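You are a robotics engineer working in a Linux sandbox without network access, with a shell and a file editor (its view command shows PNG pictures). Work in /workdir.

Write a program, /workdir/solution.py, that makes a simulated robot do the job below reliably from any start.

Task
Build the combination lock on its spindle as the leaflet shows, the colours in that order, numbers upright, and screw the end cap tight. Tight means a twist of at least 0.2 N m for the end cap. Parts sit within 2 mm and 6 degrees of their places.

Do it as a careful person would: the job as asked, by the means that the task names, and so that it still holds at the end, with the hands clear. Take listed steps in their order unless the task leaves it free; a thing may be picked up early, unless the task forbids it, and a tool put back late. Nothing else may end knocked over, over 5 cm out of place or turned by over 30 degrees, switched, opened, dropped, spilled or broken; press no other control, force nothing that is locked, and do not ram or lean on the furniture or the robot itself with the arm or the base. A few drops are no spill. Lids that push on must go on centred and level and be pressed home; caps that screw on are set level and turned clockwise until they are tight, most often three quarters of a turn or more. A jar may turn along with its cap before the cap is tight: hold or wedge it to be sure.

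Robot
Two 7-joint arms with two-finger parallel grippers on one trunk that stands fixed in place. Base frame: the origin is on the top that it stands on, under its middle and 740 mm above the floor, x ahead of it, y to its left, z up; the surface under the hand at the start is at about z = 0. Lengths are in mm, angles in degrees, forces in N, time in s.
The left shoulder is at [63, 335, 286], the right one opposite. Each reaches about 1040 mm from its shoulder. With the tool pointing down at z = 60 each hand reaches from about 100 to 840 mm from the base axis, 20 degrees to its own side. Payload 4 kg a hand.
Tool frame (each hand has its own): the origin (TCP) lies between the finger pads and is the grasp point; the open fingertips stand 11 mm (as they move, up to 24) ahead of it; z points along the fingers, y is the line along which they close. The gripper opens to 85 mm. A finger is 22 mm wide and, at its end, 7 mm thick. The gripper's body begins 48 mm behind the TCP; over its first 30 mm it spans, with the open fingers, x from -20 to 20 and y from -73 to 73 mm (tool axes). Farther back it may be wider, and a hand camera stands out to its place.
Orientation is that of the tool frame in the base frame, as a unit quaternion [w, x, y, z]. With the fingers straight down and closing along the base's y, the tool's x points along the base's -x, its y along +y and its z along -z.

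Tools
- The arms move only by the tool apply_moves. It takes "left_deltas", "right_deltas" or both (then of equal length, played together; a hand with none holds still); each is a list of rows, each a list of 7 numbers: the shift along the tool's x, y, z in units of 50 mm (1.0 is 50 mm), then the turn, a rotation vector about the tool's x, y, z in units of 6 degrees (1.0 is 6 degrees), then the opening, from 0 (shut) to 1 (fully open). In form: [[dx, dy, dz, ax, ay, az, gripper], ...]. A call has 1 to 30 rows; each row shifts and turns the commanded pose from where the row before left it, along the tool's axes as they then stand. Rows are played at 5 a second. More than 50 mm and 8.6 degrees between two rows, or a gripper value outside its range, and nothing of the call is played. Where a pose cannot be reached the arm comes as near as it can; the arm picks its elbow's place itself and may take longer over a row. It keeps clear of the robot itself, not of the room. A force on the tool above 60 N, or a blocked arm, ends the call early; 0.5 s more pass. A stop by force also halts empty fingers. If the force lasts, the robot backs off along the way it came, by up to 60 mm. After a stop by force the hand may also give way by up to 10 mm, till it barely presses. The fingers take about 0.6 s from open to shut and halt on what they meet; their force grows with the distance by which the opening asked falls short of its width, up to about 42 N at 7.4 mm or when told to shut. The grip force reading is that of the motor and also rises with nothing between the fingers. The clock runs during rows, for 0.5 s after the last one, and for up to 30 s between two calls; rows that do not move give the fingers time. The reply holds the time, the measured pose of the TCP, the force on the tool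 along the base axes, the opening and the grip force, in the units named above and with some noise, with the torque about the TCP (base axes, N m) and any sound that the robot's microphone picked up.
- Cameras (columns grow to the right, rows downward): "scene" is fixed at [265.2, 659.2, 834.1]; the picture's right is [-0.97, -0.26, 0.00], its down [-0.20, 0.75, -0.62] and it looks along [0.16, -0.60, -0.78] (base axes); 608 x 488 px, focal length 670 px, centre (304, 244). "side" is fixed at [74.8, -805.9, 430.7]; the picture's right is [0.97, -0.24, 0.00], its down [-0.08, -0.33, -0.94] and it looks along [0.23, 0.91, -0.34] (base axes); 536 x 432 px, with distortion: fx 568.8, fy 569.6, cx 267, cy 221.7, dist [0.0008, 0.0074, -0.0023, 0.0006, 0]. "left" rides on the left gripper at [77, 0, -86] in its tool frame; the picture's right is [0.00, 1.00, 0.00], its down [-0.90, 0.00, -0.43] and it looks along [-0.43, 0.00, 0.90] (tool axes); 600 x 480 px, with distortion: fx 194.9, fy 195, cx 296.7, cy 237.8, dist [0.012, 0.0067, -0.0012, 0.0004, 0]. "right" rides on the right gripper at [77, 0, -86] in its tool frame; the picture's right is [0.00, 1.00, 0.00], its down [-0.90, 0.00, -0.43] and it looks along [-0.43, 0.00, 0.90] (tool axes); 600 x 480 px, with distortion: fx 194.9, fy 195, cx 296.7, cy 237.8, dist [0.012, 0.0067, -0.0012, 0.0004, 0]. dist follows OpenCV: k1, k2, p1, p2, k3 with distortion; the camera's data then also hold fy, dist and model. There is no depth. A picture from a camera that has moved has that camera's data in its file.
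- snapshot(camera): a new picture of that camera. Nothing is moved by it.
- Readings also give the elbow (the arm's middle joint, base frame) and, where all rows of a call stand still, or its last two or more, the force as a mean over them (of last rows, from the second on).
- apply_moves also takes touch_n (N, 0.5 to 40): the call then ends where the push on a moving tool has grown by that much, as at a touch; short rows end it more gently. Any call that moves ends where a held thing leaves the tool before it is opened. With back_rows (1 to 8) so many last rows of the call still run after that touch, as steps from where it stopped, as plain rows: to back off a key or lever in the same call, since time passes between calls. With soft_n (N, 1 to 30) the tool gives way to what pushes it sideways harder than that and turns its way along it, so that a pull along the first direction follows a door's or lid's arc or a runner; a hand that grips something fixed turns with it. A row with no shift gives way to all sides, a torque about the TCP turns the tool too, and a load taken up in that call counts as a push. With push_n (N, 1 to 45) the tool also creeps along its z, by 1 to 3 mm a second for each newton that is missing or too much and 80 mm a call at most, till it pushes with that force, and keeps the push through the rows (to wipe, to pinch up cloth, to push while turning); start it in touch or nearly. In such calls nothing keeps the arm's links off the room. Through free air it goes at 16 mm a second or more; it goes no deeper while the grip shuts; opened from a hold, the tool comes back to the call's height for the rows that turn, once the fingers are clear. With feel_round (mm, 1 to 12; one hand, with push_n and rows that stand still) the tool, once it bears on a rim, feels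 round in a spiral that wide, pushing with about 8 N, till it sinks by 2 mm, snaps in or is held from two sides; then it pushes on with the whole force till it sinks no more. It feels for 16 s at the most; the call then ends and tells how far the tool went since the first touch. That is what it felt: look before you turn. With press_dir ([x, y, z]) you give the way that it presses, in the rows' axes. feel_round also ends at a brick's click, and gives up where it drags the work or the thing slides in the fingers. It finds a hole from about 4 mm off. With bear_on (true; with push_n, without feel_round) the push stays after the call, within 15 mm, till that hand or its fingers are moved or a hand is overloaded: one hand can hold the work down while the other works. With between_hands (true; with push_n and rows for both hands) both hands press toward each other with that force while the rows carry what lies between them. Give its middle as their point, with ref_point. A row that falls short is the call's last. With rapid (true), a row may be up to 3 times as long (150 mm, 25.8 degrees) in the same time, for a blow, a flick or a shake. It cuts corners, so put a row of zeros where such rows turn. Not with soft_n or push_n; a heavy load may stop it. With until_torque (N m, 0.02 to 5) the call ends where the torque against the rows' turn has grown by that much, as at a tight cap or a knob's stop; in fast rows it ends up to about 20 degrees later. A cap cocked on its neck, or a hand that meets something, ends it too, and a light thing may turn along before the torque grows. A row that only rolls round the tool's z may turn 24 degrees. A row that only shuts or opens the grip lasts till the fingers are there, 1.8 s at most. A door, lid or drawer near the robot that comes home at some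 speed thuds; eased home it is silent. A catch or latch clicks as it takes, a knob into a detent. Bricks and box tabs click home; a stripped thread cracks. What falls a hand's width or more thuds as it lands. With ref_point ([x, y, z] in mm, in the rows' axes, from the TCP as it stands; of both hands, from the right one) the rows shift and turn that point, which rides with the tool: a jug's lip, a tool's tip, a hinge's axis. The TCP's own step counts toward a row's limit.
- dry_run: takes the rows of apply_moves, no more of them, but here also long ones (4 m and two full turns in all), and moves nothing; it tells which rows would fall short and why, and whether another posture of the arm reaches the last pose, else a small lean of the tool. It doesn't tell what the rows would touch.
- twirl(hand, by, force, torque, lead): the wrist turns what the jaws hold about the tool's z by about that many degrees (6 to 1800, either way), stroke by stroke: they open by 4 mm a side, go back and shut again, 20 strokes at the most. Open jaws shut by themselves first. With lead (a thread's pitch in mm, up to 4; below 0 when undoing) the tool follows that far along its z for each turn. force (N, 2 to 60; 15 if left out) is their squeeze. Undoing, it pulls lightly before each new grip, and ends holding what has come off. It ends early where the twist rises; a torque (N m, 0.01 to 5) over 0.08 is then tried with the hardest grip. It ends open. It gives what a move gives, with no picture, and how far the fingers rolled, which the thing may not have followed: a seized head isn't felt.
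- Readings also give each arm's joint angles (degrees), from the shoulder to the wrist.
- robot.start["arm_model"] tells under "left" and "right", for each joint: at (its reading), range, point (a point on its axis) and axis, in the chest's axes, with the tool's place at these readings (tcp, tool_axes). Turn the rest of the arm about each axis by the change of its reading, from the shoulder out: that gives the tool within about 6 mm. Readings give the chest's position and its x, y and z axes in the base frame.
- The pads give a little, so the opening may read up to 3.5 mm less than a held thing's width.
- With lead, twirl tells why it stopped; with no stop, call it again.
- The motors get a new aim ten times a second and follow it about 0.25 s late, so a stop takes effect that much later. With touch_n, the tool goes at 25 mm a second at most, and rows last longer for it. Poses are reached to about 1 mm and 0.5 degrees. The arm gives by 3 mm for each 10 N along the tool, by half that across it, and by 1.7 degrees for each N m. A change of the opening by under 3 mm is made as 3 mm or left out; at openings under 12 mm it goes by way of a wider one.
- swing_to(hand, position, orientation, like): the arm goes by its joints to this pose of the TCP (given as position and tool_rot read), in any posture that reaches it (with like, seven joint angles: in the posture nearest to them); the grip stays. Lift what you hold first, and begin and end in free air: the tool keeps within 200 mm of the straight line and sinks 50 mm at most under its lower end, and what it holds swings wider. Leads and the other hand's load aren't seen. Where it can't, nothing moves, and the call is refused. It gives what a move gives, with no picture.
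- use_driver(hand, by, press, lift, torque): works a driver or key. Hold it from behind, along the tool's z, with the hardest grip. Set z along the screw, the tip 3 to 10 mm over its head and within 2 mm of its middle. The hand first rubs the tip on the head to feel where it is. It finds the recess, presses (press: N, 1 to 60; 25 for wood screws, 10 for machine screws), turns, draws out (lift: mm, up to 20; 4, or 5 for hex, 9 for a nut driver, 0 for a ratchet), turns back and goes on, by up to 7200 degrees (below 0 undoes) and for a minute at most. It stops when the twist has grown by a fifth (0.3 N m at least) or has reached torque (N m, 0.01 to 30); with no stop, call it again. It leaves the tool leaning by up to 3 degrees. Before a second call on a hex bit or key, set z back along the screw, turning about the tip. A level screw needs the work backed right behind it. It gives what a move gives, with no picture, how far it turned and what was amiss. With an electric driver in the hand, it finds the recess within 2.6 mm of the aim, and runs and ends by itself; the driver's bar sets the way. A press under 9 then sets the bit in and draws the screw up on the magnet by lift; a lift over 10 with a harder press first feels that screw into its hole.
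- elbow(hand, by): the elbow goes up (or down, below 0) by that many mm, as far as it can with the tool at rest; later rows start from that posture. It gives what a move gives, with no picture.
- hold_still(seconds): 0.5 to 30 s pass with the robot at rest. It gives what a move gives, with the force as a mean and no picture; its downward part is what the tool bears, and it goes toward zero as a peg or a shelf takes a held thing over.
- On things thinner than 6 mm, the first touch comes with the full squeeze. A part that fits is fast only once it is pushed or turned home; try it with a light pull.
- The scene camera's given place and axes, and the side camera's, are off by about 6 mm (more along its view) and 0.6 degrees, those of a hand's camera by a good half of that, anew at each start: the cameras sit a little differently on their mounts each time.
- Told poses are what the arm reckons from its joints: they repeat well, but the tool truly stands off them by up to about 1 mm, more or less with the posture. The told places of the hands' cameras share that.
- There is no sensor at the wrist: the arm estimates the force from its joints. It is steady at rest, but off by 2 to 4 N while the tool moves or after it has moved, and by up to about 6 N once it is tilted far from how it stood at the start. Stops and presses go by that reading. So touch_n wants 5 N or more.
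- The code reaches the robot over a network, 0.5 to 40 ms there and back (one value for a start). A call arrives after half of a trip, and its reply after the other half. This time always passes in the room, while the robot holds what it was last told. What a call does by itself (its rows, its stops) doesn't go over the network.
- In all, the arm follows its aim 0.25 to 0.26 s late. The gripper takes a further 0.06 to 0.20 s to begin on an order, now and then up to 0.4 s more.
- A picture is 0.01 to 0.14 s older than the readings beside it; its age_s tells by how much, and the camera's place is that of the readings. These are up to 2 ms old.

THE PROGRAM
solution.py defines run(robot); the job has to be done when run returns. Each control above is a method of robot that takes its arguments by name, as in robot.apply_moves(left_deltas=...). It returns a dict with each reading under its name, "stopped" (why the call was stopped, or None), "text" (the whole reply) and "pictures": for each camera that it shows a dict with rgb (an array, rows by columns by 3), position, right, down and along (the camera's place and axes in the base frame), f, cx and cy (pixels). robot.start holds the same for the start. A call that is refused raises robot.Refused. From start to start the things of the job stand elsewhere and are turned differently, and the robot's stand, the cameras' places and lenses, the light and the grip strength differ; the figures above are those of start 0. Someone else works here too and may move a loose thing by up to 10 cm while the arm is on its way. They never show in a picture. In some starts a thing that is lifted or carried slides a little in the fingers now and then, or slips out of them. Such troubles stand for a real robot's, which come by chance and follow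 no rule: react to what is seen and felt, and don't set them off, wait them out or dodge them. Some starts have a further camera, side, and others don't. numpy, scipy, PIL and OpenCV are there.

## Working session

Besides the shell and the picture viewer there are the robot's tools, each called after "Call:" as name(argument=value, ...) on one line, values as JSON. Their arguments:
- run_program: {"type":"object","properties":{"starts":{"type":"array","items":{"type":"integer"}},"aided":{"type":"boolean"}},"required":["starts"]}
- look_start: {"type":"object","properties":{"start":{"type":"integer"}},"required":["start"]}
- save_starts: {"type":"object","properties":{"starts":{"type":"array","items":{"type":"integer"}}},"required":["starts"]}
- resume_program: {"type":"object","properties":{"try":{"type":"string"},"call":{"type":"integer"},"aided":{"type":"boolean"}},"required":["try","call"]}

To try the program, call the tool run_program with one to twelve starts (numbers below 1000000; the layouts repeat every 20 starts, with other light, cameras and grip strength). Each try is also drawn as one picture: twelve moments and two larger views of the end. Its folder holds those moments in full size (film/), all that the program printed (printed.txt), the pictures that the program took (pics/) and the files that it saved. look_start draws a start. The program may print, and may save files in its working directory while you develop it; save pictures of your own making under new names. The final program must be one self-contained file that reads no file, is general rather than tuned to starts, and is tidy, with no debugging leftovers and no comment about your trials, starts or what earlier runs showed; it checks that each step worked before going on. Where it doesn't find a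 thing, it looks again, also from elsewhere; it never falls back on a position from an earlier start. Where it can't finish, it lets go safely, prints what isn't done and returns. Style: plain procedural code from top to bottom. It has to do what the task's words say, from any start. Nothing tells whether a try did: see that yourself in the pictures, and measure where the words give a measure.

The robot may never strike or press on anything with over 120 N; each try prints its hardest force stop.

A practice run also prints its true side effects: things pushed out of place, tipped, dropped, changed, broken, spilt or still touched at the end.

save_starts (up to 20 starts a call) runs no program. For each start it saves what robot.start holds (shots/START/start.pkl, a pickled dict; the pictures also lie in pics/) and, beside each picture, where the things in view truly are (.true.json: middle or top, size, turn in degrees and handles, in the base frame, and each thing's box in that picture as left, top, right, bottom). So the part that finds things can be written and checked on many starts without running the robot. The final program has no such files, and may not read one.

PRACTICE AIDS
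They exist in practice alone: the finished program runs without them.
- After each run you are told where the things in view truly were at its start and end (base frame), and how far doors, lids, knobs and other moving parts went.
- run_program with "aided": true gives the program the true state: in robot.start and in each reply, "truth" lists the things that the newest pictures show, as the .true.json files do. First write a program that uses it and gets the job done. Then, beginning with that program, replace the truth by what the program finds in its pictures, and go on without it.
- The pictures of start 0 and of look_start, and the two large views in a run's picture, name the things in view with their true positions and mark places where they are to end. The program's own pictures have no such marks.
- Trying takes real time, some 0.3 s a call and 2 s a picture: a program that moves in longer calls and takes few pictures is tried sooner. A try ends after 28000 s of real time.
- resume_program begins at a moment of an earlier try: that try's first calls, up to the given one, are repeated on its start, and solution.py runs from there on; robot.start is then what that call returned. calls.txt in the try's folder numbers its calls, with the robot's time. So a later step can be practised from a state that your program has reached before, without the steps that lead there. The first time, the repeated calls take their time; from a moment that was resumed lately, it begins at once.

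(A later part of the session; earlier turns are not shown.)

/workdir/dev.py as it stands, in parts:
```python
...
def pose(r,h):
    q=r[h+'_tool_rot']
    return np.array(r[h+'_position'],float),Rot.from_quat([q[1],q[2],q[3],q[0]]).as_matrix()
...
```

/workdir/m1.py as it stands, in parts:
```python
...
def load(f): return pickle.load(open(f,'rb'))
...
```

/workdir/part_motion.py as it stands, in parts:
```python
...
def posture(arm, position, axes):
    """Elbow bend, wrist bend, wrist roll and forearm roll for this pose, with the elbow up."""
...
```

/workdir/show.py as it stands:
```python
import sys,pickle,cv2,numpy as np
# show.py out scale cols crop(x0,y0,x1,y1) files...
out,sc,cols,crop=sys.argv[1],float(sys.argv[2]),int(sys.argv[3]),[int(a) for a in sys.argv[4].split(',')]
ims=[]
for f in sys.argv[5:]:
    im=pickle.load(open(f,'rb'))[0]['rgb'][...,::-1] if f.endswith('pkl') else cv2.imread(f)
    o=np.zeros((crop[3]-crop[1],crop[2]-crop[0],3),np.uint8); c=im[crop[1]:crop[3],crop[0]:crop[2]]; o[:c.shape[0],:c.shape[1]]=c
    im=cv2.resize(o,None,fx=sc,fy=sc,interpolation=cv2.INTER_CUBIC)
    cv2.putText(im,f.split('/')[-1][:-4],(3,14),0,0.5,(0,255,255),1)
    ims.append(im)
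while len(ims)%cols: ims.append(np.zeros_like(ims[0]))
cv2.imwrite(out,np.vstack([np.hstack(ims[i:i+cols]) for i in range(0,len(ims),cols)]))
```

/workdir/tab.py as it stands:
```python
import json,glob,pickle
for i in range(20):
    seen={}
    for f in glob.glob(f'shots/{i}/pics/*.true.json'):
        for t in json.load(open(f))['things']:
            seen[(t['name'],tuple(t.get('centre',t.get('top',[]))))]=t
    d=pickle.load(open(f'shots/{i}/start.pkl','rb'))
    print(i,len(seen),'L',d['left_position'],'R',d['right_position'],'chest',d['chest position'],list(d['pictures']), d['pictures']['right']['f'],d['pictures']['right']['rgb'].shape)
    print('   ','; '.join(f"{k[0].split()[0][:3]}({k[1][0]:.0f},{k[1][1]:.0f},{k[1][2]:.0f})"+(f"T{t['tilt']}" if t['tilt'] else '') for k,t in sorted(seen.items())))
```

View /workdir/start0/pics/000_scene.png

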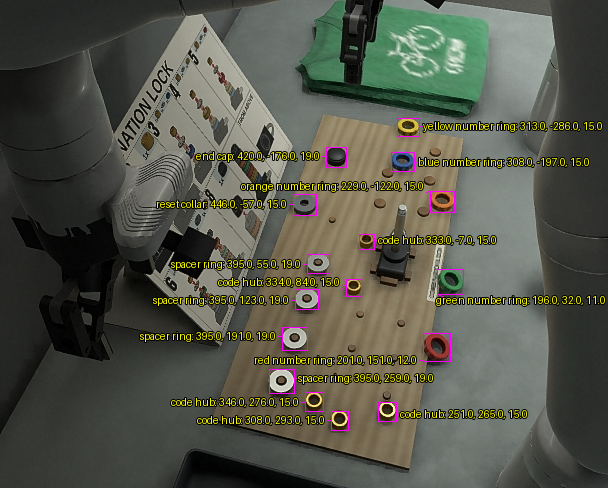

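```bash
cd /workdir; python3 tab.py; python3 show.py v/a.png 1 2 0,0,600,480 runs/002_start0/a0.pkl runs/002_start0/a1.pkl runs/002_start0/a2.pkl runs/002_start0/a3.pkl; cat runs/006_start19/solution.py
```

```text
0 16 L [499.4, 379.3, 339.3] R [372.1, -54.1, 322.6] chest [-0.1, -0.1, 285.9] ['scene', 'right', 'left', 'side'] 194.9 (480, 600, 3)
    blu(308,-197,15); cod(251,265,15); cod(308,293,15); cod(333,-7,15); cod(334,84,15); cod(346,276,15); end(420,-176,19); gre(196,32,11)T18; ora(229,-122,15); red(201,151,12)T21; res(446,-57,15); spa(395,55,19); spa(395,123,19); spa(395,191,19); spa(395,259,19); yel(313,-286,15)T2
1 16 L [478.1, 502.6, 273.0] R [376.3, 16.0, 332.1] chest [-0.1, 0.1, 285.7] ['scene', 'right', 'left', 'side'] 194.9 (480, 600, 3)
    blu(278,-234,15); cod(177,131,15); cod(179,77,15); cod(221,356,6)T180; cod(278,93,15); cod(290,300,15); end(397,-128,19); gre(263,-135,15); ora(191,-126,15); red(351,-241,15); res(370,-44,15); spa(345,55,19); spa(345,123,19); spa(345,191,19); spa(345,259,19); yel(157,-270,14)T35
2 16 L [384.5, 252.1, 344.8] R [444.7, -119.2, 315.1] chest [-0.0, -0.1, 285.9] ['scene', 'right', 'left', 'side'] 194.9 (480, 600, 3)
    blu(278,-380,15)T1; cod(204,-63,12)T43; cod(218,189,15); cod(310,61,15); cod(359,217,15); cod(484,160,11)T90; end(467,12,19); gre(226,-169,15); ora(198,-287,11)T18; red(260,52,15); res(426,-292,15); spa(395,-45,19); spa(395,23,19); spa(395,91,19); spa(395,159,19); yel(340,-341,15)
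3 16 L [442.7, 314.6, 348.6] R [457.0, -47.8, 267.4] chest [-0.1, -0.0, 285.8] ['scene', 'right', 'left', 'side'] 194.9 (480, 600, 3)
    blu(175,0,15); cod(169,87,15); cod(174,186,15); cod(231,251,15); cod(240,176,15); cod(285,-22,15); end(326,-231,19); gre(149,-293,11)T20; ora(205,-218,15); red(380,-277,15); res(377,-51,15); spa(345,5,19); spa(345,73,19); spa(345,141,19); spa(345,209,19); yel(310,-306,15)
4 16 L [426.3, 171.0, 288.4] R [427.7, -169.5, 332.2] chest [-0.1, 0.1, 285.9] ['scene', 'right', 'left', 'side'] 194.9 (480, 600, 3)
    blu(248,45,15); cod(145,18,6); cod(172,-264,15); cod(173,195,15); cod(322,218,15); cod(417,198,15); end(394,-167,19); gre(223,-221,15); ora(358,-351,15); red(152,-118,12)T21; res(404,-278,15); spa(345,-44,19); spa(345,24,19); spa(345,92,19); spa(345,160,19); yel(251,-346,15)
5 16 L [425.5, 338.8, 340.0] R [375.5, 17.2, 330.6] chest [-0.1, -0.1, 285.9] ['scene', 'right', 'left', 'side'] 194.9 (480, 600, 3)
    blu(280,-178,15); cod(153,-7,11)T48; cod(197,211,15); cod(279,260,15); cod(352,269,15); cod(395,216,15); end(414,-175,19); gre(356,-271,15); ora(170,79,15)T1; red(265,-269,15); res(290,73,15); spa(345,5,19); spa(345,73,19); spa(345,141,19); spa(345,209,19); yel(178,-198,15)
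6 16 L [404.2, 219.2, 359.4] R [436.5, -144.8, 322.5] chest [-0.1, 0.0, 285.8] ['scene', 'right', 'left', 'side'] 194.9 (480, 600, 3)
    blu(223,-95,15); cod(197,44,6); cod(226,-152,15); cod(300,-66,15); cod(304,205,6)T180; cod(385,169,15); end(455,-11,19); gre(198,-379,11)T18; ora(228,-306,15); red(202,-226,12)T22; res(345,-347,15); spa(395,-94,19); spa(395,-26,19); spa(395,42,19); spa(395,110,19); yel(294,-255,15)
7 16 L [410.1, 208.0, 357.2] R [434.9, -148.9, 320.2] chest [-0.0, 0.0, 285.8] ['scene', 'right', 'left', 'side'] 194.9 (480, 600, 3)
    blu(233,-348,15); cod(199,106,11)T90; cod(239,39,15); cod(350,101,15); cod(387,194,6); cod(437,97,15); end(453,-242,19); gre(379,-405,15); ora(225,-408,15); red(232,-271,15); res(368,-152,15); spa(395,-94,19); spa(395,-26,19); spa(395,42,19); spa(395,110,19); yel(212,-121,15)T1
8 16 L [459.4, 22.3, 361.2] R [353.3, -294.4, 368.4] chest [0.1, 0.0, 285.7] ['scene', 'right', 'left', 'side'] 194.9 (480, 600, 3)
    blu(332,-375,15); cod(90,-205,6); cod(152,-54,11)T40; cod(153,75,11)T41; cod(208,-47,15); cod(281,-105,15); end(427,-145,16)T28; gre(188,-349,15); ora(248,-324,15); red(226,-266,15); res(337,-226,15); spa(345,-95,19); spa(345,-27,19); spa(345,41,19); spa(345,109,19); yel(150,-159,12)T20
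9 16 L [403.5, 480.0, 295.4] R [368.6, 74.3, 352.6] chest [-0.1, -0.1, 285.9] ['scene', 'right', 'left', 'side'] 194.9 (480, 600, 3)
    blu(169,-5,15)T1; cod(181,100,15); cod(186,286,15); cod(282,285,15); cod(343,308,15); cod(393,309,15); end(429,218,15)T25; gre(336,-242,15); ora(273,-213,15); red(207,-166,15); res(423,4,13)T31; spa(345,56,19); spa(345,124,19); spa(345,192,19); spa(345,260,19); yel(158,-241,15)T33
10 16 L [507.4, 513.8, 267.9] R [376.1, 3.9, 359.6] chest [-0.1, -0.0, 285.8] ['scene', 'right', 'left', 'side'] 194.9 (480, 600, 3)
    blu(152,-200,12)T23; cod(173,249,15); cod(182,160,15); cod(187,-34,15); cod(225,249,15); cod(268,32,15); end(349,-61,19); gre(298,-321,15); ora(277,-144,15); red(205,-146,15); res(373,-254,15); spa(345,5,19); spa(345,73,19); spa(345,141,19); spa(345,209,19); yel(236,-273,15)
11 16 L [513.5, 377.1, 286.3] R [451.5, -87.5, 275.8] chest [0.0, 0.0, 285.8] ['scene', 'right', 'left', 'side'] 194.9 (480, 600, 3)
    blu(199,-231,11)T19; cod(197,54,10)T90; cod(217,-40,15); cod(268,118,15); cod(337,198,15); cod(362,275,15)T1; end(423,-127,19); gre(376,-278,15); ora(255,-217,15); red(202,119,12)T23; res(454,139,15); spa(395,6,19); spa(395,74,19); spa(395,142,19); spa(395,210,19); yel(292,-326,15)
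12 16 L [432.9, 401.7, 347.3] R [375.6, -24.2, 313.9] chest [-0.1, 0.0, 285.9] ['scene', 'right', 'left', 'side'] 194.9 (480, 600, 3)
    blu(410,-207,15); cod(121,120,6); cod(217,180,15); cod(231,-10,15); cod(243,271,15); cod(274,322,15); end(342,-127,19); gre(312,185,15); ora(201,-141,12)T22; red(230,55,15); res(455,110,15); spa(395,55,19); spa(395,123,19); spa(395,191,19); spa(395,259,19); yel(299,-236,15)
13 16 L [417.5, 193.5, 353.6] R [358.2, -115.5, 361.9] chest [-0.0, 0.1, 285.8] ['scene', 'right', 'left', 'side'] 194.9 (480, 600, 3)
    blu(363,-316,15); cod(221,246,6); cod(304,-23,15); cod(319,241,6); cod(331,-174,15); cod(428,222,15); end(372,-255,19); gre(311,-237,15); ora(216,-232,15)T1; red(200,-117,12)T20; res(447,-294,15); spa(395,-44,19); spa(395,24,19); spa(395,92,19); spa(395,160,19); yel(234,-375,15)
14 16 L [429.0, 166.1, 272.4] R [431.6, -158.6, 342.1] chest [-0.1, 0.1, 285.9] ['scene', 'right', 'left', 'side'] 194.9 (480, 600, 3)
    blu(391,-366,15); cod(195,-107,6); cod(195,159,6); cod(217,83,15); cod(236,28,15); cod(320,197,6); end(423,-224,19); gre(283,-390,15); ora(367,-430,15); red(225,-175,15); res(465,-112,14)T1; spa(395,-94,19); spa(395,-26,19); spa(395,42,19); spa(395,110,19); yel(198,-263,11)T19
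15 16 L [429.7, 162.8, 360.8] R [434.3, -150.9, 343.2] chest [0.1, 0.0, 285.9] ['scene', 'right', 'left', 'side'] 194.9 (480, 600, 3)
    blu(269,-260,15); cod(221,-272,15); cod(222,74,15); cod(231,198,15); cod(308,212,15); cod(309,39,15); end(438,-230,19); gre(333,-284,15); ora(201,-213,12)T21; red(205,-72,13)T26; res(426,-72,15); spa(395,5,19); spa(395,73,19); spa(395,141,19); spa(395,209,19); yel(402,-310,15)
16 16 L [439.6, 135.2, 314.4] R [408.2, -212.1, 358.8] chest [0.1, 0.1, 285.9] ['scene', 'right', 'left', 'side'] 194.9 (480, 600, 3)
    blu(327,-317,15); cod(211,66,15)T3; cod(217,142,15); cod(239,-199,15); cod(302,-37,15); cod(450,98,15); end(342,-119,19); gre(202,-121,12)T22; ora(205,-380,13)T26; red(255,-245,15); res(445,-165,15); spa(395,-94,19); spa(395,-26,19); spa(395,42,19); spa(395,110,19); yel(372,-401,15)
17 16 L [428.2, 167.4, 368.8] R [437.4, -142.9, 336.9] chest [-0.1, 0.0, 285.9] ['scene', 'right', 'left', 'side'] 194.9 (480, 600, 3)
    blu(212,-264,15)T1; cod(196,-182,6); cod(213,162,15)T2; cod(246,71,15); cod(314,192,6); cod(477,134,11)T47; end(452,-243,19); gre(196,-20,11)T17; ora(378,-393,15); red(301,-379,15); res(337,73,15); spa(395,-94,19); spa(395,-26,19); spa(395,42,19); spa(395,110,19); yel(207,-375,14)T32
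18 16 L [444.2, 628.8, 281.7] R [370.3, 66.2, 341.3] chest [0.2, -0.0, 285.7] ['scene', 'right', 'left', 'side'] 194.9 (480, 600, 3)
    blu(169,-42,15); cod(146,340,6); cod(222,166,15); cod(242,344,15); cod(259,214,15); cod(404,324,15); end(344,-89,19); gre(243,-180,15); ora(332,-193,15); red(173,45,15); res(424,254,13)T27; spa(345,106,19); spa(345,174,19); spa(345,242,19); spa(345,310,19); yel(156,-163,13)T28
19 16 L [433.3, 451.8, 319.1] R [376.4, -17.9, 331.7] chest [0.1, -0.1, 285.8] ['scene', 'right', 'left', 'side'] 194.9 (480, 600, 3)
    blu(298,-154,15); cod(176,240,6)T180; cod(212,202,15)T1; cod(236,155,15); cod(327,147,15); cod(415,261,15); end(412,-214,19); gre(225,-314,15); ora(237,-193,15); red(336,-279,15); res(426,-73,15); spa(395,5,19); spa(395,73,19); spa(395,141,19); spa(395,209,19); yel(400,-286,15)
import sys; sys.path.insert(0,'/workdir')
from part_motion import *
import pickle
np.set_printoptions(precision=1,suppress=True,linewidth=200)
SH={'hub':(11,12),'ring':(18.5,12),'spacer':(16.5,3),'collar':(18.5,11),'cap':(16.5,19)}
def kind(n): return next(k for k,w in [('hub','hub'),('spacer','spacer'),('ring','number'),('collar','collar'),('cap','cap')] if w in n)
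def grasp(c,k,hd,lean,low):
    R,H=SH[k]; ax=tool_axes(hd,lean); out=tool_axes(hd,0)[:,0]
    return c+UP*(-H/2+low)-out*np.interp(lean,[0,33],[11,1.5])-ax@[-11,0,fingertip(2*R)],ax
def run(robot):
    job=begin(robot)
    def snap(h,name):
        r=robot.snapshot(camera=h)
        pickle.dump((dict(r['pictures'][h]),{k:v for k,v in job['reading'].items() if k!='pictures'},r.get('truth')),open(name+'.pkl','wb'))
        return r['truth']
    def say(h,t):
        r=job['reading']; print('  ',t,np.array(r[h+'_position']),r[h+'_ft_force'],r[h+'_opening'],r[h+'_finger_force'],np.array(r[h+'_joint angles']).round(),(r['stopped'] or '')[:75],r['time_s'])
    things=[t for t in robot.start['truth']]
    sp=min([t['centre'] for t in things if 'spacer' in t['name']],key=lambda c:c[1])
    S=np.array([sp[0]-110,sp[1]-36.3,0])
    order=['hub']
    for c in ['blue','yellow','red','green']: order+=[c,'spacer','hub']
    order+=['orange','collar','cap']
    park={'left':(np.array([380,420,300.]),tool_axes(150,0)),'right':(np.array([380,-420,300.]),tool_axes(-150,0))}
    park={'left':(np.array([380,420,300.]),tool_axes(120,0)),'right':(np.array([380,-420,300.]),tool_axes(-120,0))}
    for h in HANDS: travel(job,h,*park[h])
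    base=45; last=None
    for i,name in enumerate(order):
        t=next(t for t in things if name in t['name']); things.remove(t)
        c=np.array(t['centre'],float); k=kind(t['name']); R,H=SH[k]
        if k=='spacer': c[2]=18.5
        lean=0 if k=='cap' else 33
        best=[]
        for h in HANDS:
            arm=job['arm'][h]
            put=max((min(leeway(arm,*grasp(S+UP*z,k,hd,lean,2)) for z in (50,170)),hd) for hd in range(-180,180,10))
            for hd in range(-180,180,10):
                p,ax=grasp(c,k,hd,lean,-5 if k=='spacer' else 3.5)
                back=c-S; bad=np.linalg.norm((c-ax[:,2]*130-S)[:2])<90 or np.linalg.norm((c+ax[:,0]*80-ax[:,2]*100-S)[:2])<35 or (c-ax[:,2]*130)[0]>S[0]+170
                best.append((min(leeway(arm,p,ax),leeway(arm,p+UP*160,ax),put[0],20)-100*bad-3*(h!=last),h,hd,put[1]))
        sc,h,hd,hp=max(best)
        if last and last!=h: travel(job,last,*park[last])
        last=h
        print(i,name,c,h,hd,hp,round(sc))
        p,ax=grasp(c,k,hd,lean,-5 if k=='spacer' else 3.5)
        inhand=ax.T@(c-p)
        set_opening(job,h,2*R+14)
        travel(job,h,p+UP*30,ax); snap(h,f'{i:02}a')
        follow(job,h,[(p,ax)],step=4,touch_n=8); say(h,'down')
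        set_opening(job,h,0); say(h,'grip')
        shift(job,h,UP*25,step=8); snap(h,f'{i:02}b')
        ax=tool_axes(hp,lean)
        p=S-ax@inhand
        travel(job,h,p+UP*165,ax)
        follow(job,h,[(p+UP*(137+H/2+4),ax)],step=8); say(h,'over'); snap(h,f'{i:02}c')
        if k=='cap':
            follow(job,h,[(p+UP*(120),ax)],step=2,touch_n=6); say(h,'touch')
            r=job['reading']=robot.twirl(hand=h,by=1080,force=15,torque=0.35,lead=1.5); print(r['text'])
            resync(job,h); shift(job,h,UP*40); snap(h,'end'); break
        goal=base+H/2+(6.5 if k=='spacer' else -2)
        ok=follow(job,h,[(p+UP*goal,ax)],step=4,touch_n=8); say(h,f'in {ok}')
        print('   centre',measured(job,h)[0]+ax@inhand-S,'seat',base+H/2)
        set_opening(job,h,2*R+14)
        follow(job,h,[(p+UP*165,ax)],step=15)
        tr=snap(h,f'{i:02}d')
        print('   ',[(t['name'][:6],t['centre'],t['tilt']) for t in tr if np.hypot(*(np.array(t['centre'])-S)[:2])<15][-3:])
        if k!='hub': base+=H
```

View /workdir/v/a.png

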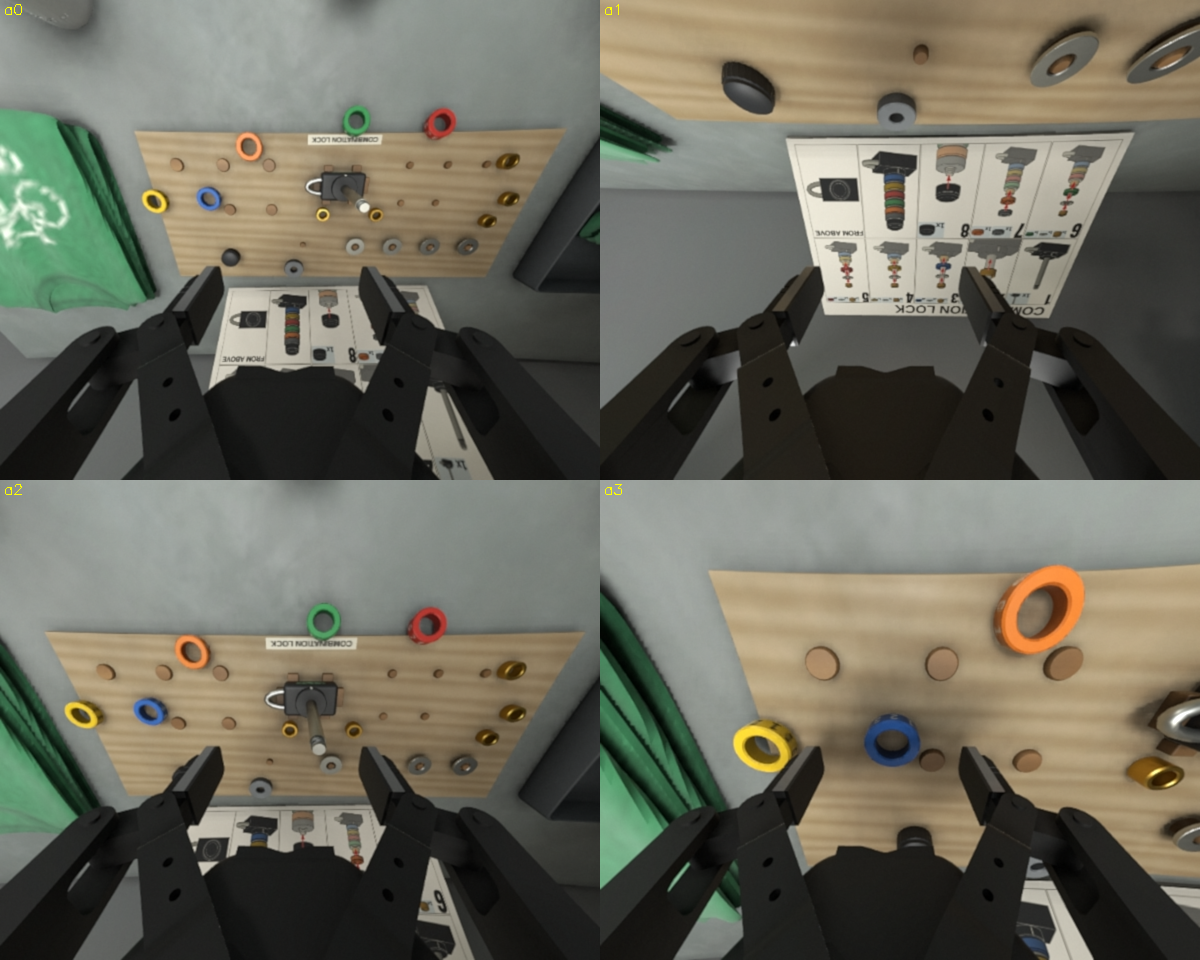

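```bash
cd /workdir; python3 show.py v/a.png 2.2 4 220,180,380,330 runs/006_start19/0{0,1,2,3,4,5}c.pkl runs/006_start19/1{4,5}c.pkl runs/006_start19/0{0,1,2}a.pkl runs/006_start19/14a.pkl; python3 - <<'E'
import json
print(json.load(open('shots/1/pics/000_scene.true.json')))
E
```

```text
{'time_s': 0.0, 'things': [{'name': 'code hub', 'centre': [278.0, 93.0, 15.0], 'size': [22.0, 22.0, 12.0], 'yaw': 61.0, 'tilt': 0, 'foot_top_z': [9.0, 21.0], 'box': [298, 277, 310, 289]}, {'name': 'blue number ring', 'centre': [278.0, -234.0, 15.0], 'size': [37.0, 37.0, 12.0], 'yaw': 54.0, 'tilt': 0, 'foot_top_z': [9.0, 21.0], 'box': [441, 364, 464, 386]}, {'name': 'spacer ring', 'centre': [345.0, 259.0, 19.0], 'size': [33.0, 33.0, 3.0], 'yaw': -90.0, 'tilt': 0, 'foot_top_z': [17.0, 20.0], 'box': [253, 218, 269, 230]}, {'name': 'code hub', 'centre': [290.0, 300.0, 15.0], 'size': [22.0, 22.0, 12.0], 'yaw': 5.0, 'tilt': 0, 'foot_top_z': [9.0, 21.0], 'box': [225, 226, 236, 237]}, {'name': 'yellow number ring', 'centre': [157.0, -270.0, 14.0], 'size': [37.0, 37.0, 12.0], 'yaw': 84.0, 'tilt': 35, 'foot_top_z': [-3.0, 31.0], 'box': [425, 429, 438, 452]}, {'name': 'spacer ring', 'centre': [345.0, 191.0, 19.0], 'size': [33.0, 33.0, 3.0], 'yaw': -90.0, 'tilt': 0, 'foot_top_z': [17.0, 20.0], 'box': [278, 232, 294, 245]}, {'name': 'code hub', 'centre': [179.0, 77.0, 15.0], 'size': [22.0, 22.0, 12.0], 'yaw': 80.0, 'tilt': 0, 'foot_top_z': [9.0, 21.0], 'box': [273, 315, 285, 328]}, {'name': 'red number ring', 'centre': [351.0, -241.0, 15.0], 'size': [37.0, 37.0, 12.0], 'yaw': 110.0, 'tilt': 0, 'foot_top_z': [9.0, 21.0], 'box': [464, 339, 482, 359]}, {'name': 'spacer ring', 'centre': [345.0, 123.0, 19.0], 'size': [33.0, 33.0, 3.0], 'yaw': -90.0, 'tilt': 0, 'foot_top_z': [17.0, 20.0], 'box': [303, 247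, 320, 261]}, {'name': 'code hub', 'centre': [221.0, 356.0, 6.0], 'size': [22.0, 22.0, 12.0], 'yaw': -151.0, 'tilt': 180, 'foot_top_z': [0.0, 12.0], 'box': [183, 236, 195, 248]}, {'name': 'green number ring', 'centre': [263.0, -135.0, 15.0], 'size': [37.0, 37.0, 12.0], 'yaw': -153.0, 'tilt': 0, 'foot_top_z': [9.0, 21.0], 'box': [389, 340, 411, 361]}, {'name': 'spacer ring', 'centre': [345.0, 55.0, 19.0], 'size': [33.0, 33.0, 3.0], 'yaw': -90.0, 'tilt': 0, 'foot_top_z': [17.0, 20.0], 'box': [330, 262, 347, 277]}, {'name': 'code hub', 'centre': [177.0, 131.0, 15.0], 'size': [22.0, 22.0, 12.0], 'yaw': 31.0, 'tilt': 0, 'foot_top_z': [9.0, 21.0], 'box': [250, 301, 262, 314]}, {'name': 'orange number ring', 'centre': [191.0, -126.0, 15.0], 'size': [37.0, 37.0, 12.0], 'yaw': 38.0, 'tilt': 0, 'foot_top_z': [9.0, 21.0], 'box': [362, 366, 385, 388]}, {'name': 'reset collar', 'centre': [370.0, -44.0, 15.0], 'size': [37.0, 37.0, 11.0], 'yaw': -105.0, 'tilt': 0, 'foot_top_z': [9.0, 20.0], 'box': [377, 278, 397, 296]}, {'name': 'end cap', 'centre': [397.0, -128.0, 19.0], 'size': [33.0, 33.0, 19.0], 'yaw': 136.0, 'tilt': 0, 'foot_top_z': [9.0, 28.0], 'box': [423, 290, 442, 308]}]}
```

View /workdir/v/a.png

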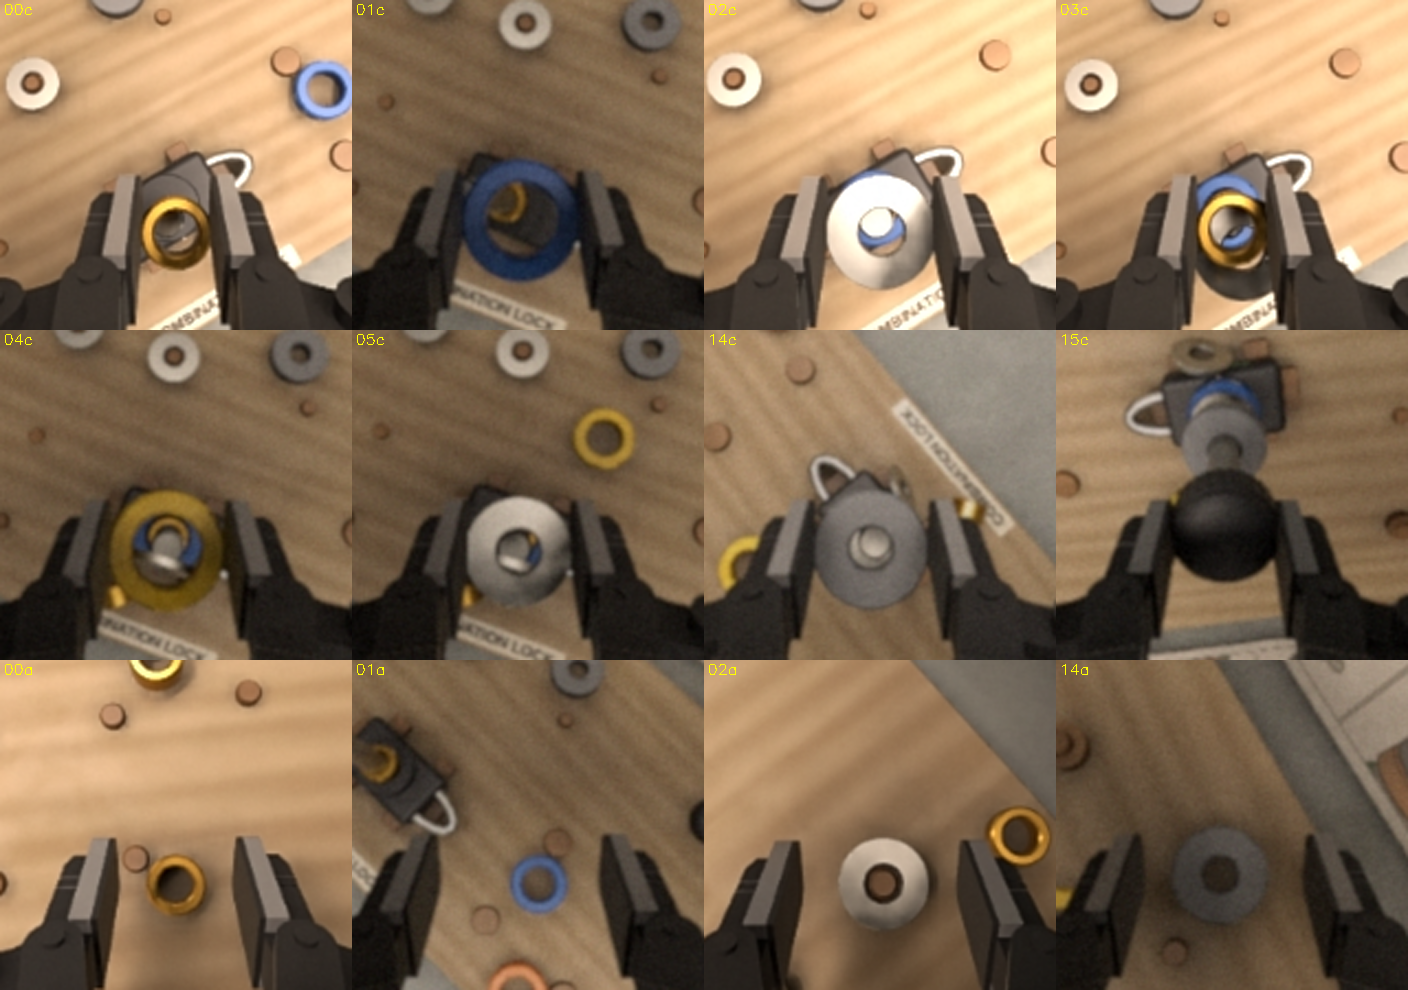

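```bash
mkdir -p /workdir/src; cd /workdir; cat > src/p1_head.py <<'E'
"""Builds the combination lock on its spindle in the leaflet's order and screws the end cap tight."""

import itertools

import cv2
import numpy as np
from scipy.ndimage import map_coordinates
from scipy.optimize import least_squares
from scipy.spatial.transform import Rotation

UP = np.array([0.0, 0.0, 1.0])
HANDS = ("left", "right")
SIDE = {"left": 1.0, "right": -1.0}
FULL_OPENING = 85.0
CAMERA_IN_TOOL = np.array([77.0, 0.0, -86.0])

# Outer radius, bore radius and height of the kit's parts, in mm.
SHAPES = {"hub": (11.0, 7.0, 12.0), "ring": (18.5, 11.75, 12.0), "spacer": (16.5, 7.2, 3.0),
          "collar": (18.5, 7.2, 11.0), "cap": (16.5, 0.0, 19.0)}
BOARD_TOP = 9.0
WORK_LEAN = 33.0


class Unfinished(Exception):
    """The job cannot be carried on."""


# ---------------------------------------------------------------- geometry

def unit(v):
    return v / (np.linalg.norm(v, axis=-1, keepdims=True) + 1e-12)


def rotation(vector_deg):
    return Rotation.from_rotvec(vector_deg, degrees=True).as_matrix()


def turn_between(axes_a, axes_b):
    """Rotation vector in degrees, in the axes of a, that takes a to b."""
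    return Rotation.from_matrix(axes_a.T @ axes_b).as_rotvec(degrees=True)


def angle_between(a, b):
    return np.degrees(np.arccos(np.clip(unit(a) @ unit(b), -1, 1)))


def apart(a, b):
    """Level distance between points."""
    return np.linalg.norm(np.asarray(a)[..., :2] - np.asarray(b)[..., :2], axis=-1)


def level_way(heading):
    return np.array([np.cos(np.radians(heading)), np.sin(np.radians(heading)), 0.0])


def tool_axes(heading, lean):
    """Tool axes with the camera towards `heading` and the fingers leaning that way."""
    out = level_way(heading)
    s, c = np.sin(np.radians(lean)), np.cos(np.radians(lean))
    return np.column_stack([c * out + s * UP, np.cross(out, UP), s * out - c * UP])


def heading_of(axes):
    return np.degrees(np.arctan2(axes[0, 1], -axes[1, 1]))


def wrap(degrees):
    return (degrees + 180.0) % 360.0 - 180.0


def fingertip(opening):
    """How far the fingertips stand ahead of the TCP at this opening."""
    return np.interp(opening, [0, 22, 37, 50, 68, 85], [24.0, 24.2, 23.0, 21.0, 16.8, 11.0])


E
cat > src/p2_motion.py <<'E'
# ---------------------------------------------------------------- room for the hand

def box_points(x, y, z, spacing):
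    sides = [np.linspace(low, high, int(np.ceil((high - low) / spacing)) + 1) for low, high in (x, y, z)]
    return np.array(list(itertools.product(*sides)))


def finger_points(opening):
    gap, tip = opening / 2, fingertip(opening)
    finger = np.vstack([box_points((-11, 11), (gap, gap + 8), (tip - 18, tip), 6),
                        box_points((-14, 14), (gap, gap + 22), (tip - 45, tip - 18), 14)])
    return np.vstack([finger, finger * [1, -1, 1]])


def hand_points(opening):
    """Points that fill the fingers, the gripper, its camera and the wrist, in the tool frame."""
    half = max(opening / 2 + 32, 45)
    return np.vstack([finger_points(opening),
                      box_points((-20, 20), (-half, half), (-80, -40), 21),
                      box_points((-56, 97), (-25, 25), (-124, -86), 26),
                      box_points((-48, 78), (-50, 50), (-170, -110), 34),
                      box_points((-48, 48), (-48, 48), (-330, -170), 34)])


def on_board(job, points):
    """Signed distance from the board's edge, positive inside."""
    board = job["board"]
    local = (np.asarray(points)[..., :2] - board["middle"]) @ board["axes"]
    return np.min(board["half"] - np.abs(local), axis=-1)


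def ground(job, points, margin=0.0):
    return np.where(on_board(job, points) > -margin, BOARD_TOP, 0.0)


def top_of(part):
    outer, _, height = SHAPES[part["kind"]]
    upright = abs(part["axis"][2])
    return part["centre"][2] + upright * height / 2 + np.sqrt(max(0.0, 1 - upright ** 2)) * outer


def terrain(job, points, without=None):
    """Height that the hand has to stay above at each point, with a margin round the things."""
    if "board" not in job:
        return np.zeros(points.shape[:-1])
    board = job["board"]
    height = ground(job, points, 2.0)
    behind = (points[..., :2] - board["middle"]) @ board["axes"][:, 0] - board["half"][0]
    height = np.maximum(height, np.minimum(3.0 * (behind - 20), 300))
    for part in job["parts"]:
        if part is not without:
            near = apart(points, part["centre"]) < SHAPES[part["kind"]][0] + 4
            height = np.maximum(height, near * top_of(part))
    if "tip" in job:
        distance = apart(points, job["tip"])
        height = np.maximum(height, np.where(distance < 32, job["tip"][2], (distance < 42) * 45.0))
    return height


def clearance(job, position, axes, points, without=None):
    points = position + points @ axes.T
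    return np.min(points[:, 2] - terrain(job, points, without))


# ---------------------------------------------------------------- arms

def measured(job, hand):
    w, x, y, z = job["reading"][hand + "_tool_rot"]
    return np.array(job["reading"][hand + "_position"], float), Rotation.from_quat([x, y, z, w]).as_matrix()


def describe_arm(start, hand):
    model = start["arm_model"][hand]
    points = np.array(model["point"], float) + start["chest position"]
    tcp = np.array(model["tcp"], float) + start["chest position"]
    return {"shoulder": np.append(points[0, :2], points[1, 2]),
            "upper": np.linalg.norm(points[3] - points[1]),
            "fore": np.linalg.norm(points[5] - points[3]),
            "hand": np.linalg.norm(tcp - points[5])}


def leeway(job, hand, position, axes):
    """Degrees left, with the elbow up, before a joint nears its end or the arm a singular posture."""
    arm = job["arm"][hand]
    wrist = position - arm["hand"] * axes[:, 2]
    reach = wrist - arm["shoulder"]
    cosine = (reach @ reach - arm["upper"] ** 2 - arm["fore"] ** 2) / (2 * arm["upper"] * arm["fore"])
    bend = np.arccos(np.clip(cosine, -1, 1))
    dip = np.arctan2(arm["upper"] * np.sin(bend), arm["fore"] + arm["upper"] * np.cos(bend))
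    side = unit(np.cross(UP, reach))
    forearm = rotation(side * np.degrees(dip)) @ unit(reach)
    flex = angle_between(forearm, axes[:, 2])
    roll = np.degrees(np.arctan2(forearm @ axes[:, 1], forearm @ axes[:, 0]))
    twist = angle_between(side, np.cross(forearm, axes[:, 2]))
    column = min(apart(point, other["shoulder"]) - room for name, other in job["arm"].items()
                 for point, room in ((wrist, 230 if name != hand else 130), (position, 150),
                                     (position + axes @ CAMERA_IN_TOOL, 110)))
    return min(143 - np.degrees(bend), np.degrees(bend) - 20, flex - 15, 113 - flex, 165 - abs(roll),
               110 - twist, column / 3)


def rows_through(pose, waypoints, grip, step, turn):
    position, axes = pose
    rows = []
    for goal, goal_axes in waypoints:
        spin = turn_between(axes, goal_axes)
        count = int(max(1, np.ceil(np.linalg.norm(goal - position) / step), np.ceil(np.linalg.norm(spin) / turn)))
        for i in range(count):
            way = (axes @ rotation(spin * i / count)).T @ (goal - position) / count
            rows.append([*map(float, way / 50), *map(float, spin / count / 6), grip])
        position, axes = goal, goal_axes
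    return rows


def follow(job, hand, waypoints, step=35.0, **options):
    """Move through the waypoints. Returns whether the hand got to the last one."""
    rows = rows_through(measured(job, hand), waypoints, job["grip"][hand], step, 8.0)
    for first in range(0, len(rows), 30):
        job["reading"] = job["robot"].apply_moves(**{hand + "_deltas": rows[first:first + 30]}, **options)
        if job["reading"]["stopped"]:
            return False
    position, axes = measured(job, hand)
    return (np.linalg.norm(position - waypoints[-1][0]) < 5
            and np.linalg.norm(turn_between(axes, waypoints[-1][1])) < 2.5)


def shift(job, hand, offset, **options):
    position, axes = measured(job, hand)
    return follow(job, hand, [(position + offset, axes)], **options)


def settle(job, hand, position, axes, within=0.3):
    """Take out what is left between the pose that is read and the one that is wanted."""
    for _ in range(3):
        here, here_axes = measured(job, hand)
        if np.linalg.norm(here - position) < within and np.linalg.norm(turn_between(here_axes, axes)) < within:
            break
        follow(job, hand, [(position, axes)], step=10.0)


def set_opening(job, hand, opening):
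    job["grip"][hand] = float(np.clip(opening / FULL_OPENING, 0, 1))
    job["reading"] = job["robot"].apply_moves(**{hand + "_deltas": [[0, 0, 0, 0, 0, 0, job["grip"][hand]]]})
    return job["reading"][hand + "_opening"]


def arc(shoulder, start, end, ease):
    """Poses from start to end that roll the wrist the way round that stays within its range.

    With `ease` the middle of the way is taken more upright and farther from the shoulder."""
    bearings = [np.degrees(np.arctan2(*(position - shoulder)[1::-1])) for position, _ in (start, end)]
    headings = [bearing + wrap(heading_of(axes) - bearing) for bearing, (_, axes) in zip(bearings, (start, end))]
    leans = [turn_between(tool_axes(heading, 0), axes) for heading, (_, axes) in zip(headings, (start, end))]
    count = int(np.ceil(max(np.linalg.norm(end[0] - start[0]) / 33, abs(headings[1] - headings[0]) / 7,
                            np.linalg.norm(leans[1] - leans[0]) / 7, 1)))
    poses = []
    for t in np.arange(1, count + 1) / count:
        bulge = ease * np.sin(np.pi * t)
        lean = ((1 - t) * leans[0] + t * leans[1]) * (1 - bulge)
        position = (1 - t) * start[0] + t * end[0]
        position = position + bulge * unit((position - shoulder) * [1, 1, 0]) * max(0.0, 300 - apart(position, shoulder))
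        poses.append((position, tool_axes((1 - t) * headings[0] + t * headings[1], 0) @ rotation(lean)))
    return poses


def route_to(job, hand, position, axes, ease):
    """Rise as far as needed, cross over on the level and come down on the pose."""
    here, here_axes = measured(job, hand)
    level = max(here[2], position[2])
    start, end = (np.append(here[:2], level), here_axes), (np.append(position[:2], level), axes)
    crossing = [start] + arc(job["arm"][hand]["shoulder"], start, end, ease)
    points = hand_points(job["reading"][hand + "_opening"])
    rise = max(0.0, *(22.0 - clearance(job, *pose, points) for pose in crossing))
    return [(point + UP * rise, point_axes) for point, point_axes in crossing] + [(position, axes)]


def raise_elbow(job, hand):
    """Bring the elbow back over the line from the shoulder to the wrist if it has drifted."""
    arm = job["arm"][hand]
    position, axes = measured(job, hand)
    side = unit(np.cross(UP, position - arm["hand"] * axes[:, 2] - arm["shoulder"]))
    if abs(side @ (job["reading"][hand + "_elbow"] - arm["shoulder"])) > 70:
        job["reading"] = job["robot"].elbow(hand=hand, by=300)


def falls_short(job, hand, route):
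    sparse = route[:-2:len(route) // 25 + 1] + route[-2:]
    reply = job["robot"].dry_run(**{hand + "_deltas": rows_through(measured(job, hand), sparse, job["grip"][hand], 900, 90)})
    return any("fall short" in key for key in reply)


def go(job, hand, position, axes):
    """Take the hand to a pose over whatever stands in the way. Returns whether it got there."""
    for _ in range(2):
        routes = [route_to(job, hand, position, axes, ease) for ease in (0.0, 0.5, 1.0)]
        routes.sort(key=lambda route: -min(10.0, *(leeway(job, hand, *pose) for pose in route)))
        route = next((route for route in routes if not falls_short(job, hand, route)), None)
        if route is None:
            job["reading"] = job["robot"].elbow(hand=hand, by=300)
        elif follow(job, hand, route[:-1]):
            raise_elbow(job, hand)
            return follow(job, hand, route[-1:], step=25.0) if route[-2][0][2] > position[2] + 1 else True
    return False


def park(job, hand):
    """Put the hand out of the other one's way, high up on its own side."""
    position = np.array([380.0, 420.0 * SIDE[hand], 300.0])
    if apart(measured(job, hand)[0], position) > 10:
        go(job, hand, position, tool_axes(0, 0))


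def take_turn(job, hand):
    park(job, HANDS[hand == "left"])


def begin(robot):
    job = {"robot": robot, "reading": robot.start, "parts": []}
    job["arm"] = {hand: describe_arm(robot.start, hand) for hand in HANDS}
    job["grip"] = {hand: float(min(1.0, robot.start[hand + "_opening"] / FULL_OPENING)) for hand in HANDS}
    return job


E
cat > build.py <<'E'
import sys,glob
# build.py [extra files...] -> solution.py (all src/p*.py) ; lib.py always gets src/p*.py
src=''.join(open(f).read() for f in sorted(glob.glob('/workdir/src/p*.py')))
open('/workdir/lib.py','w').write(src)
if len(sys.argv)>1:
    extra=''.join('\n\n'+open(f).read() for f in sys.argv[1:] if f!='final')
    open('/workdir/solution.py','w').write(src.rstrip('\n')+'\n'+extra)
E
cat > t_collect.py <<'E'
import pickle
np.set_printoptions(precision=1,suppress=True,linewidth=200)
def kind_of(n): return next(k for k,w in [('hub','hub'),('spacer','spacer'),('ring','number'),('collar','collar'),('cap','cap')] if w in n)
def run(robot):
    job=begin(robot)
    def snap(h,name):
        r=robot.snapshot(camera=h)
        if name=='sv_left0': print(list(r))
        pickle.dump((dict(r['pictures'][h]),{k:v for k,v in job['reading'].items() if k not in('pictures','arm_model','truth')},r.get('truth')),open(name+'.pkl','wb'))
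        return r['truth']
    def say(h,t):
        r=job['reading']; print('  ',t,h,np.array(r[h+'_position']),np.array(r[h+'_joint angles']).round(),(r['stopped'] or '')[:75],r['time_s'])
    for h in ('right','left'):
        take_turn(job,h)
        for i,(x,y,lean) in enumerate([(260,280,0),(300,280,30),(300,90,30),(260,90,0)]):
            ax=tool_axes(0,lean); cam=np.array([x+20,y*SIDE[h],300.])
            ok=go(job,h,cam-ax@CAMERA_IN_TOOL,ax); say(h,f'survey {ok}'); tr=snap(h,f'sv_{h}{i}')
    things={}
    import glob
    for f in sorted(glob.glob('sv_*.pkl')):
        for t in pickle.load(open(f,'rb'))[2]: things[(t['name'],tuple(t['centre']))]=t
    things=list(things.values())
    sp=sorted([t['centre'] for t in things if 'spacer' in t['name'] and t['centre'][2]>17],key=lambda c:c[1])[0]
    S=np.array([sp[0]-110,sp[1]-36.3,138.5]); job['tip']=S
    job['board']={'middle':S[:2]+[55,0],'axes':np.eye(2),'half':np.array([131,312.])}
    job['parts']=[{'kind':kind_of(t['name']),'name':t['name'],'centre':np.array(t['centre'],float),'axis':UP} for t in things]
    for h in ('left','right'):
        take_turn(job,h)
        for i,(dx,dy,z,lean) in enumerate([(120,-90,215,65),(140,-120,200,55)]):
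            ax=tool_axes(0,lean); cam=np.array([S[0]+dx,S[1]+dy,z+60.])
            ok=go(job,h,cam-ax@CAMERA_IN_TOOL,ax); say(h,f'leaflet {ok}'); snap(h,f'lf_{h}{i}')
        for i,(dx,dy) in enumerate([(-30,0),(-45,25),(-45,-25)]):
            ax=tool_axes(20*SIDE[h],33); p=S+[0,0,30]+level_way(20*SIDE[h])*dx+ax[:,1]*dy
            ok=go(job,h,p,ax); say(h,f'tip {ok}'); snap(h,f'tp_{h}{i}')
    parts=sorted(job['parts'],key=lambda p:p['centre'][1])
    pts=hand_points(85)
    for n,part in enumerate(parts):
        c=part['centre']; h='right' if c[1]<S[1]+30 else 'left'
        take_turn(job,h)
        def looks(hd):
            out=[]
            for lean,side in ((33,35),(5,-35)):
                ax=tool_axes(hd,lean); out.append((c+UP*0-ax@[12,side*0.5,62]+ax[:,1]*side*0,ax))
            return out
        now=heading_of(measured(job,h)[1])
        sc=[(min(15,*(leeway(job,h,*p) for p in looks(hd)))-100*(min(clearance(job,*p,pts) for p in looks(hd))<12)-abs(wrap(hd-now))/30,hd) for hd in range(-180,180,15)]
        s,hd=max(sc)
        for i,p in enumerate(looks(hd)):
            if s<-20: print('no look',part); break
            ok=go(job,h,*p); say(h,f'{part["name"]} {c} hd {hd} {s:.0f} {ok}'); snap(h,f'cl_{n:02}_{i}')
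    park(job,h)
E
python3 build.py t_collect.py; python3 -c "import lib; print(lib.hand_points(85).shape)"; df -h /workdir | tail -1; du -sh runs
```

```text
(474, 3)
/dev/vda        252G  1.7G   80G   2% /
174M	runs
```

Call:
run_program(starts=[2], aided=true)

```text
start 2: the program ran to its end; ended at 200 s after 237 calls; force stops 0; side effects: none; picture: runs/008_start2/film.png
truly, at the start (base frame, mm): code hub middle [204.0, -63.0, 12.0], turned -23.0 degrees; blue number ring middle [278.0, -380.0, 15.0], turned -115.0 degrees; spacer ring middle [395.0, 159.0, 19.0], turned -90.0 degrees; code hub middle [359.0, 217.0, 15.0], turned 171.0 degrees; yellow number ring middle [340.0, -341.0, 15.0], turned 108.0 degrees; spacer ring middle [395.0, 91.0, 19.0], turned -90.0 degrees; code hub middle [218.0, 189.0, 15.0], turned 0.0 degrees; red number ring middle [260.0, 52.0, 15.0], turned -170.0 degrees; spacer ring middle [395.0, 23.0, 19.0], turned -90.0 degrees; code hub middle [310.0, 61.0, 15.0], turned -170.0 degrees; green number ring middle [226.0, -169.0, 15.0], turned 83.0 degrees; spacer ring middle [395.0, -45.0, 19.0], turned -90.0 degrees; code hub middle [484.0, 160.0, 11.0], turned 56.0 degrees; orange number ring middle [198.0, -287.0, 11.0], turned 51.0 degrees; reset collar middle [426.0, -292.0, 15.0], turned -19.0 degrees; end cap middle [467.0, 12.0, 19.0], turned 167.0 degrees
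truly, at the end (base frame, mm): code hub middle [204.0, -63.0, 12.0], turned -23.0 degrees; blue number ring middle [278.0, -380.0, 15.0], turned -115.0 degrees; spacer ring middle [395.0, 159.0, 19.0], turned -90.0 degrees; code hub middle [359.0, 217.0, 15.0], turned 171.0 degrees; yellow number ring middle [340.0, -341.0, 15.0], turned 108.0 degrees; spacer ring middle [395.0, 91.0, 19.0], turned -90.0 degrees; code hub middle [218.0, 189.0, 15.0], turned 0.0 degrees; red number ring middle [260.0, 52.0, 15.0], turned -170.0 degrees; spacer ring middle [395.0, 23.0, 19.0], turned -90.0 degrees; code hub middle [310.0, 61.0, 15.0], turned -170.0 degrees; green number ring middle [226.0, -169.0, 15.0], turned 83.0 degrees; spacer ring middle [395.0, -45.0, 19.0], turned -90.0 degrees; code hub middle [484.0, 160.0, 11.0], turned 56.0 degrees; orange number ring middle [198.0, -287.0, 11.0], turned 51.0 degrees; reset collar middle [426.0, -292.0, 15.0], turned -19.0 degrees; end cap middle [467.0, 12.0, 19.0], turned 167.0 degrees
   51.   35. -165.]  124.3
   code hub [204. -63.  12.] hd -30 9 True right [175.5 -25.7  57.5] [ -74.  -42. -159.  117.   23.   42. -137.]  130.5
   code hub [204. -63.  12.] hd -30 9 True right [179.4 -70.4  72.3] [ -99.  -24. -160.  134.  -10.   23.  -84.]  132.8
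   spacer ring [395. -45.  19.] hd -90 12 True left [412.3  -1.   64. ] [ 45.  42.  30. 119. -86.  49. 140.]  145.2
   spacer ring [395. -45.  19.] hd -90 12 True left [377.2 -28.   80.1] [ 58.  37.  18. 102. -23.  40.  63.]  148.8
   end cap [467.  12.  19.] hd 0 9 True left [422.9  29.9  64.3] [  84.   42.   38.  124.   66.    3. -124.]  158.6
   end cap [467.  12.  19.] hd 0 9 True left [449.6  -6.6  80.1] [ 29.  42. -22.  94.  26.  45. -64.]  161.9
   spacer ring [395.  23.  19.] hd 15 14 True left [348.   28.4  64.3] [  88.   40.   25.  122.   46.   24. -127.]  165.5
   spacer ring [395.  23.  19.] hd 15 14 True left [383.2   1.6  79.8] [ 37.  37. -17. 104.  22.  40. -82.]  167.8
   red number ring [260.  52.  15.] hd 30 9 True left [212.4  44.9  59.6] [  98.   39.   13.  122.   33.   41. -146.]  171.1
   red number ring [260.  52.  15.] hd 30 9 True left [255.1  28.5  76.6] [  57.   28.   -5.  121.   14.   31. -104.]  173.0
   code hub [310.  61.  15.] hd 30 12 True left [262.9  53.7  60.1] [  94.   39.   18.  123.   36.   36. -140.]  175.4
   code hub [310.  61.  15.] hd 30 12 True left [304.6  37.3  75.3] [ 50.  30.  -5. 118.  14.  33. -96.]  177.4
   spacer ring [395.  91.  19.] hd 30 15 True left [348.1  84.6  64.8] [  84.   39.   24.  124.   42.   28. -133.]  179.9
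   spacer ring [395.  91.  19.] hd 30 15 True left [388.5  66.7  79.4] [ 38.  33.  -6. 111.  14.  36. -84.]  181.7
   spacer ring [395. 159.  19.] hd 60 14 True left [358.  130.4  63.9] [  72.   41.   20.  115.   24.   43. -135.]  185.3
   spacer ring [395. 159.  19.] hd 60 14 True left [401.5 134.7  80.7] [ 36.  30.   3. 115.   6.  35. -98.]  187.0
no look {'kind': 'hub', 'name': 'code hub', 'centre': array([484., 160.,  11.]), 'axis': array([0., 0., 1.])}
   code hub [218. 189.  15.] hd 60 -4 True left [180.6 160.   60.7] [  95.   36.   15.  131.   18.   41. -157.]  190.0
   code hub [218. 189.  15.] hd 60 -4 True left [224.1 165.   75.8] [  55.   20.    5.  142.    8.   21. -118.]  191.8
   code hub [359. 217.  15.] hd 75 7 True left [330.3 179.5  60.2] [  70.   41.   22.  119.   18.   44. -141.]  194.2
   code hub [359. 217.  15.] hd 75 7 True left [371.9 195.6  75.8] [  32.   27.    6.  124.    4.   30. -105.]  195.8
```

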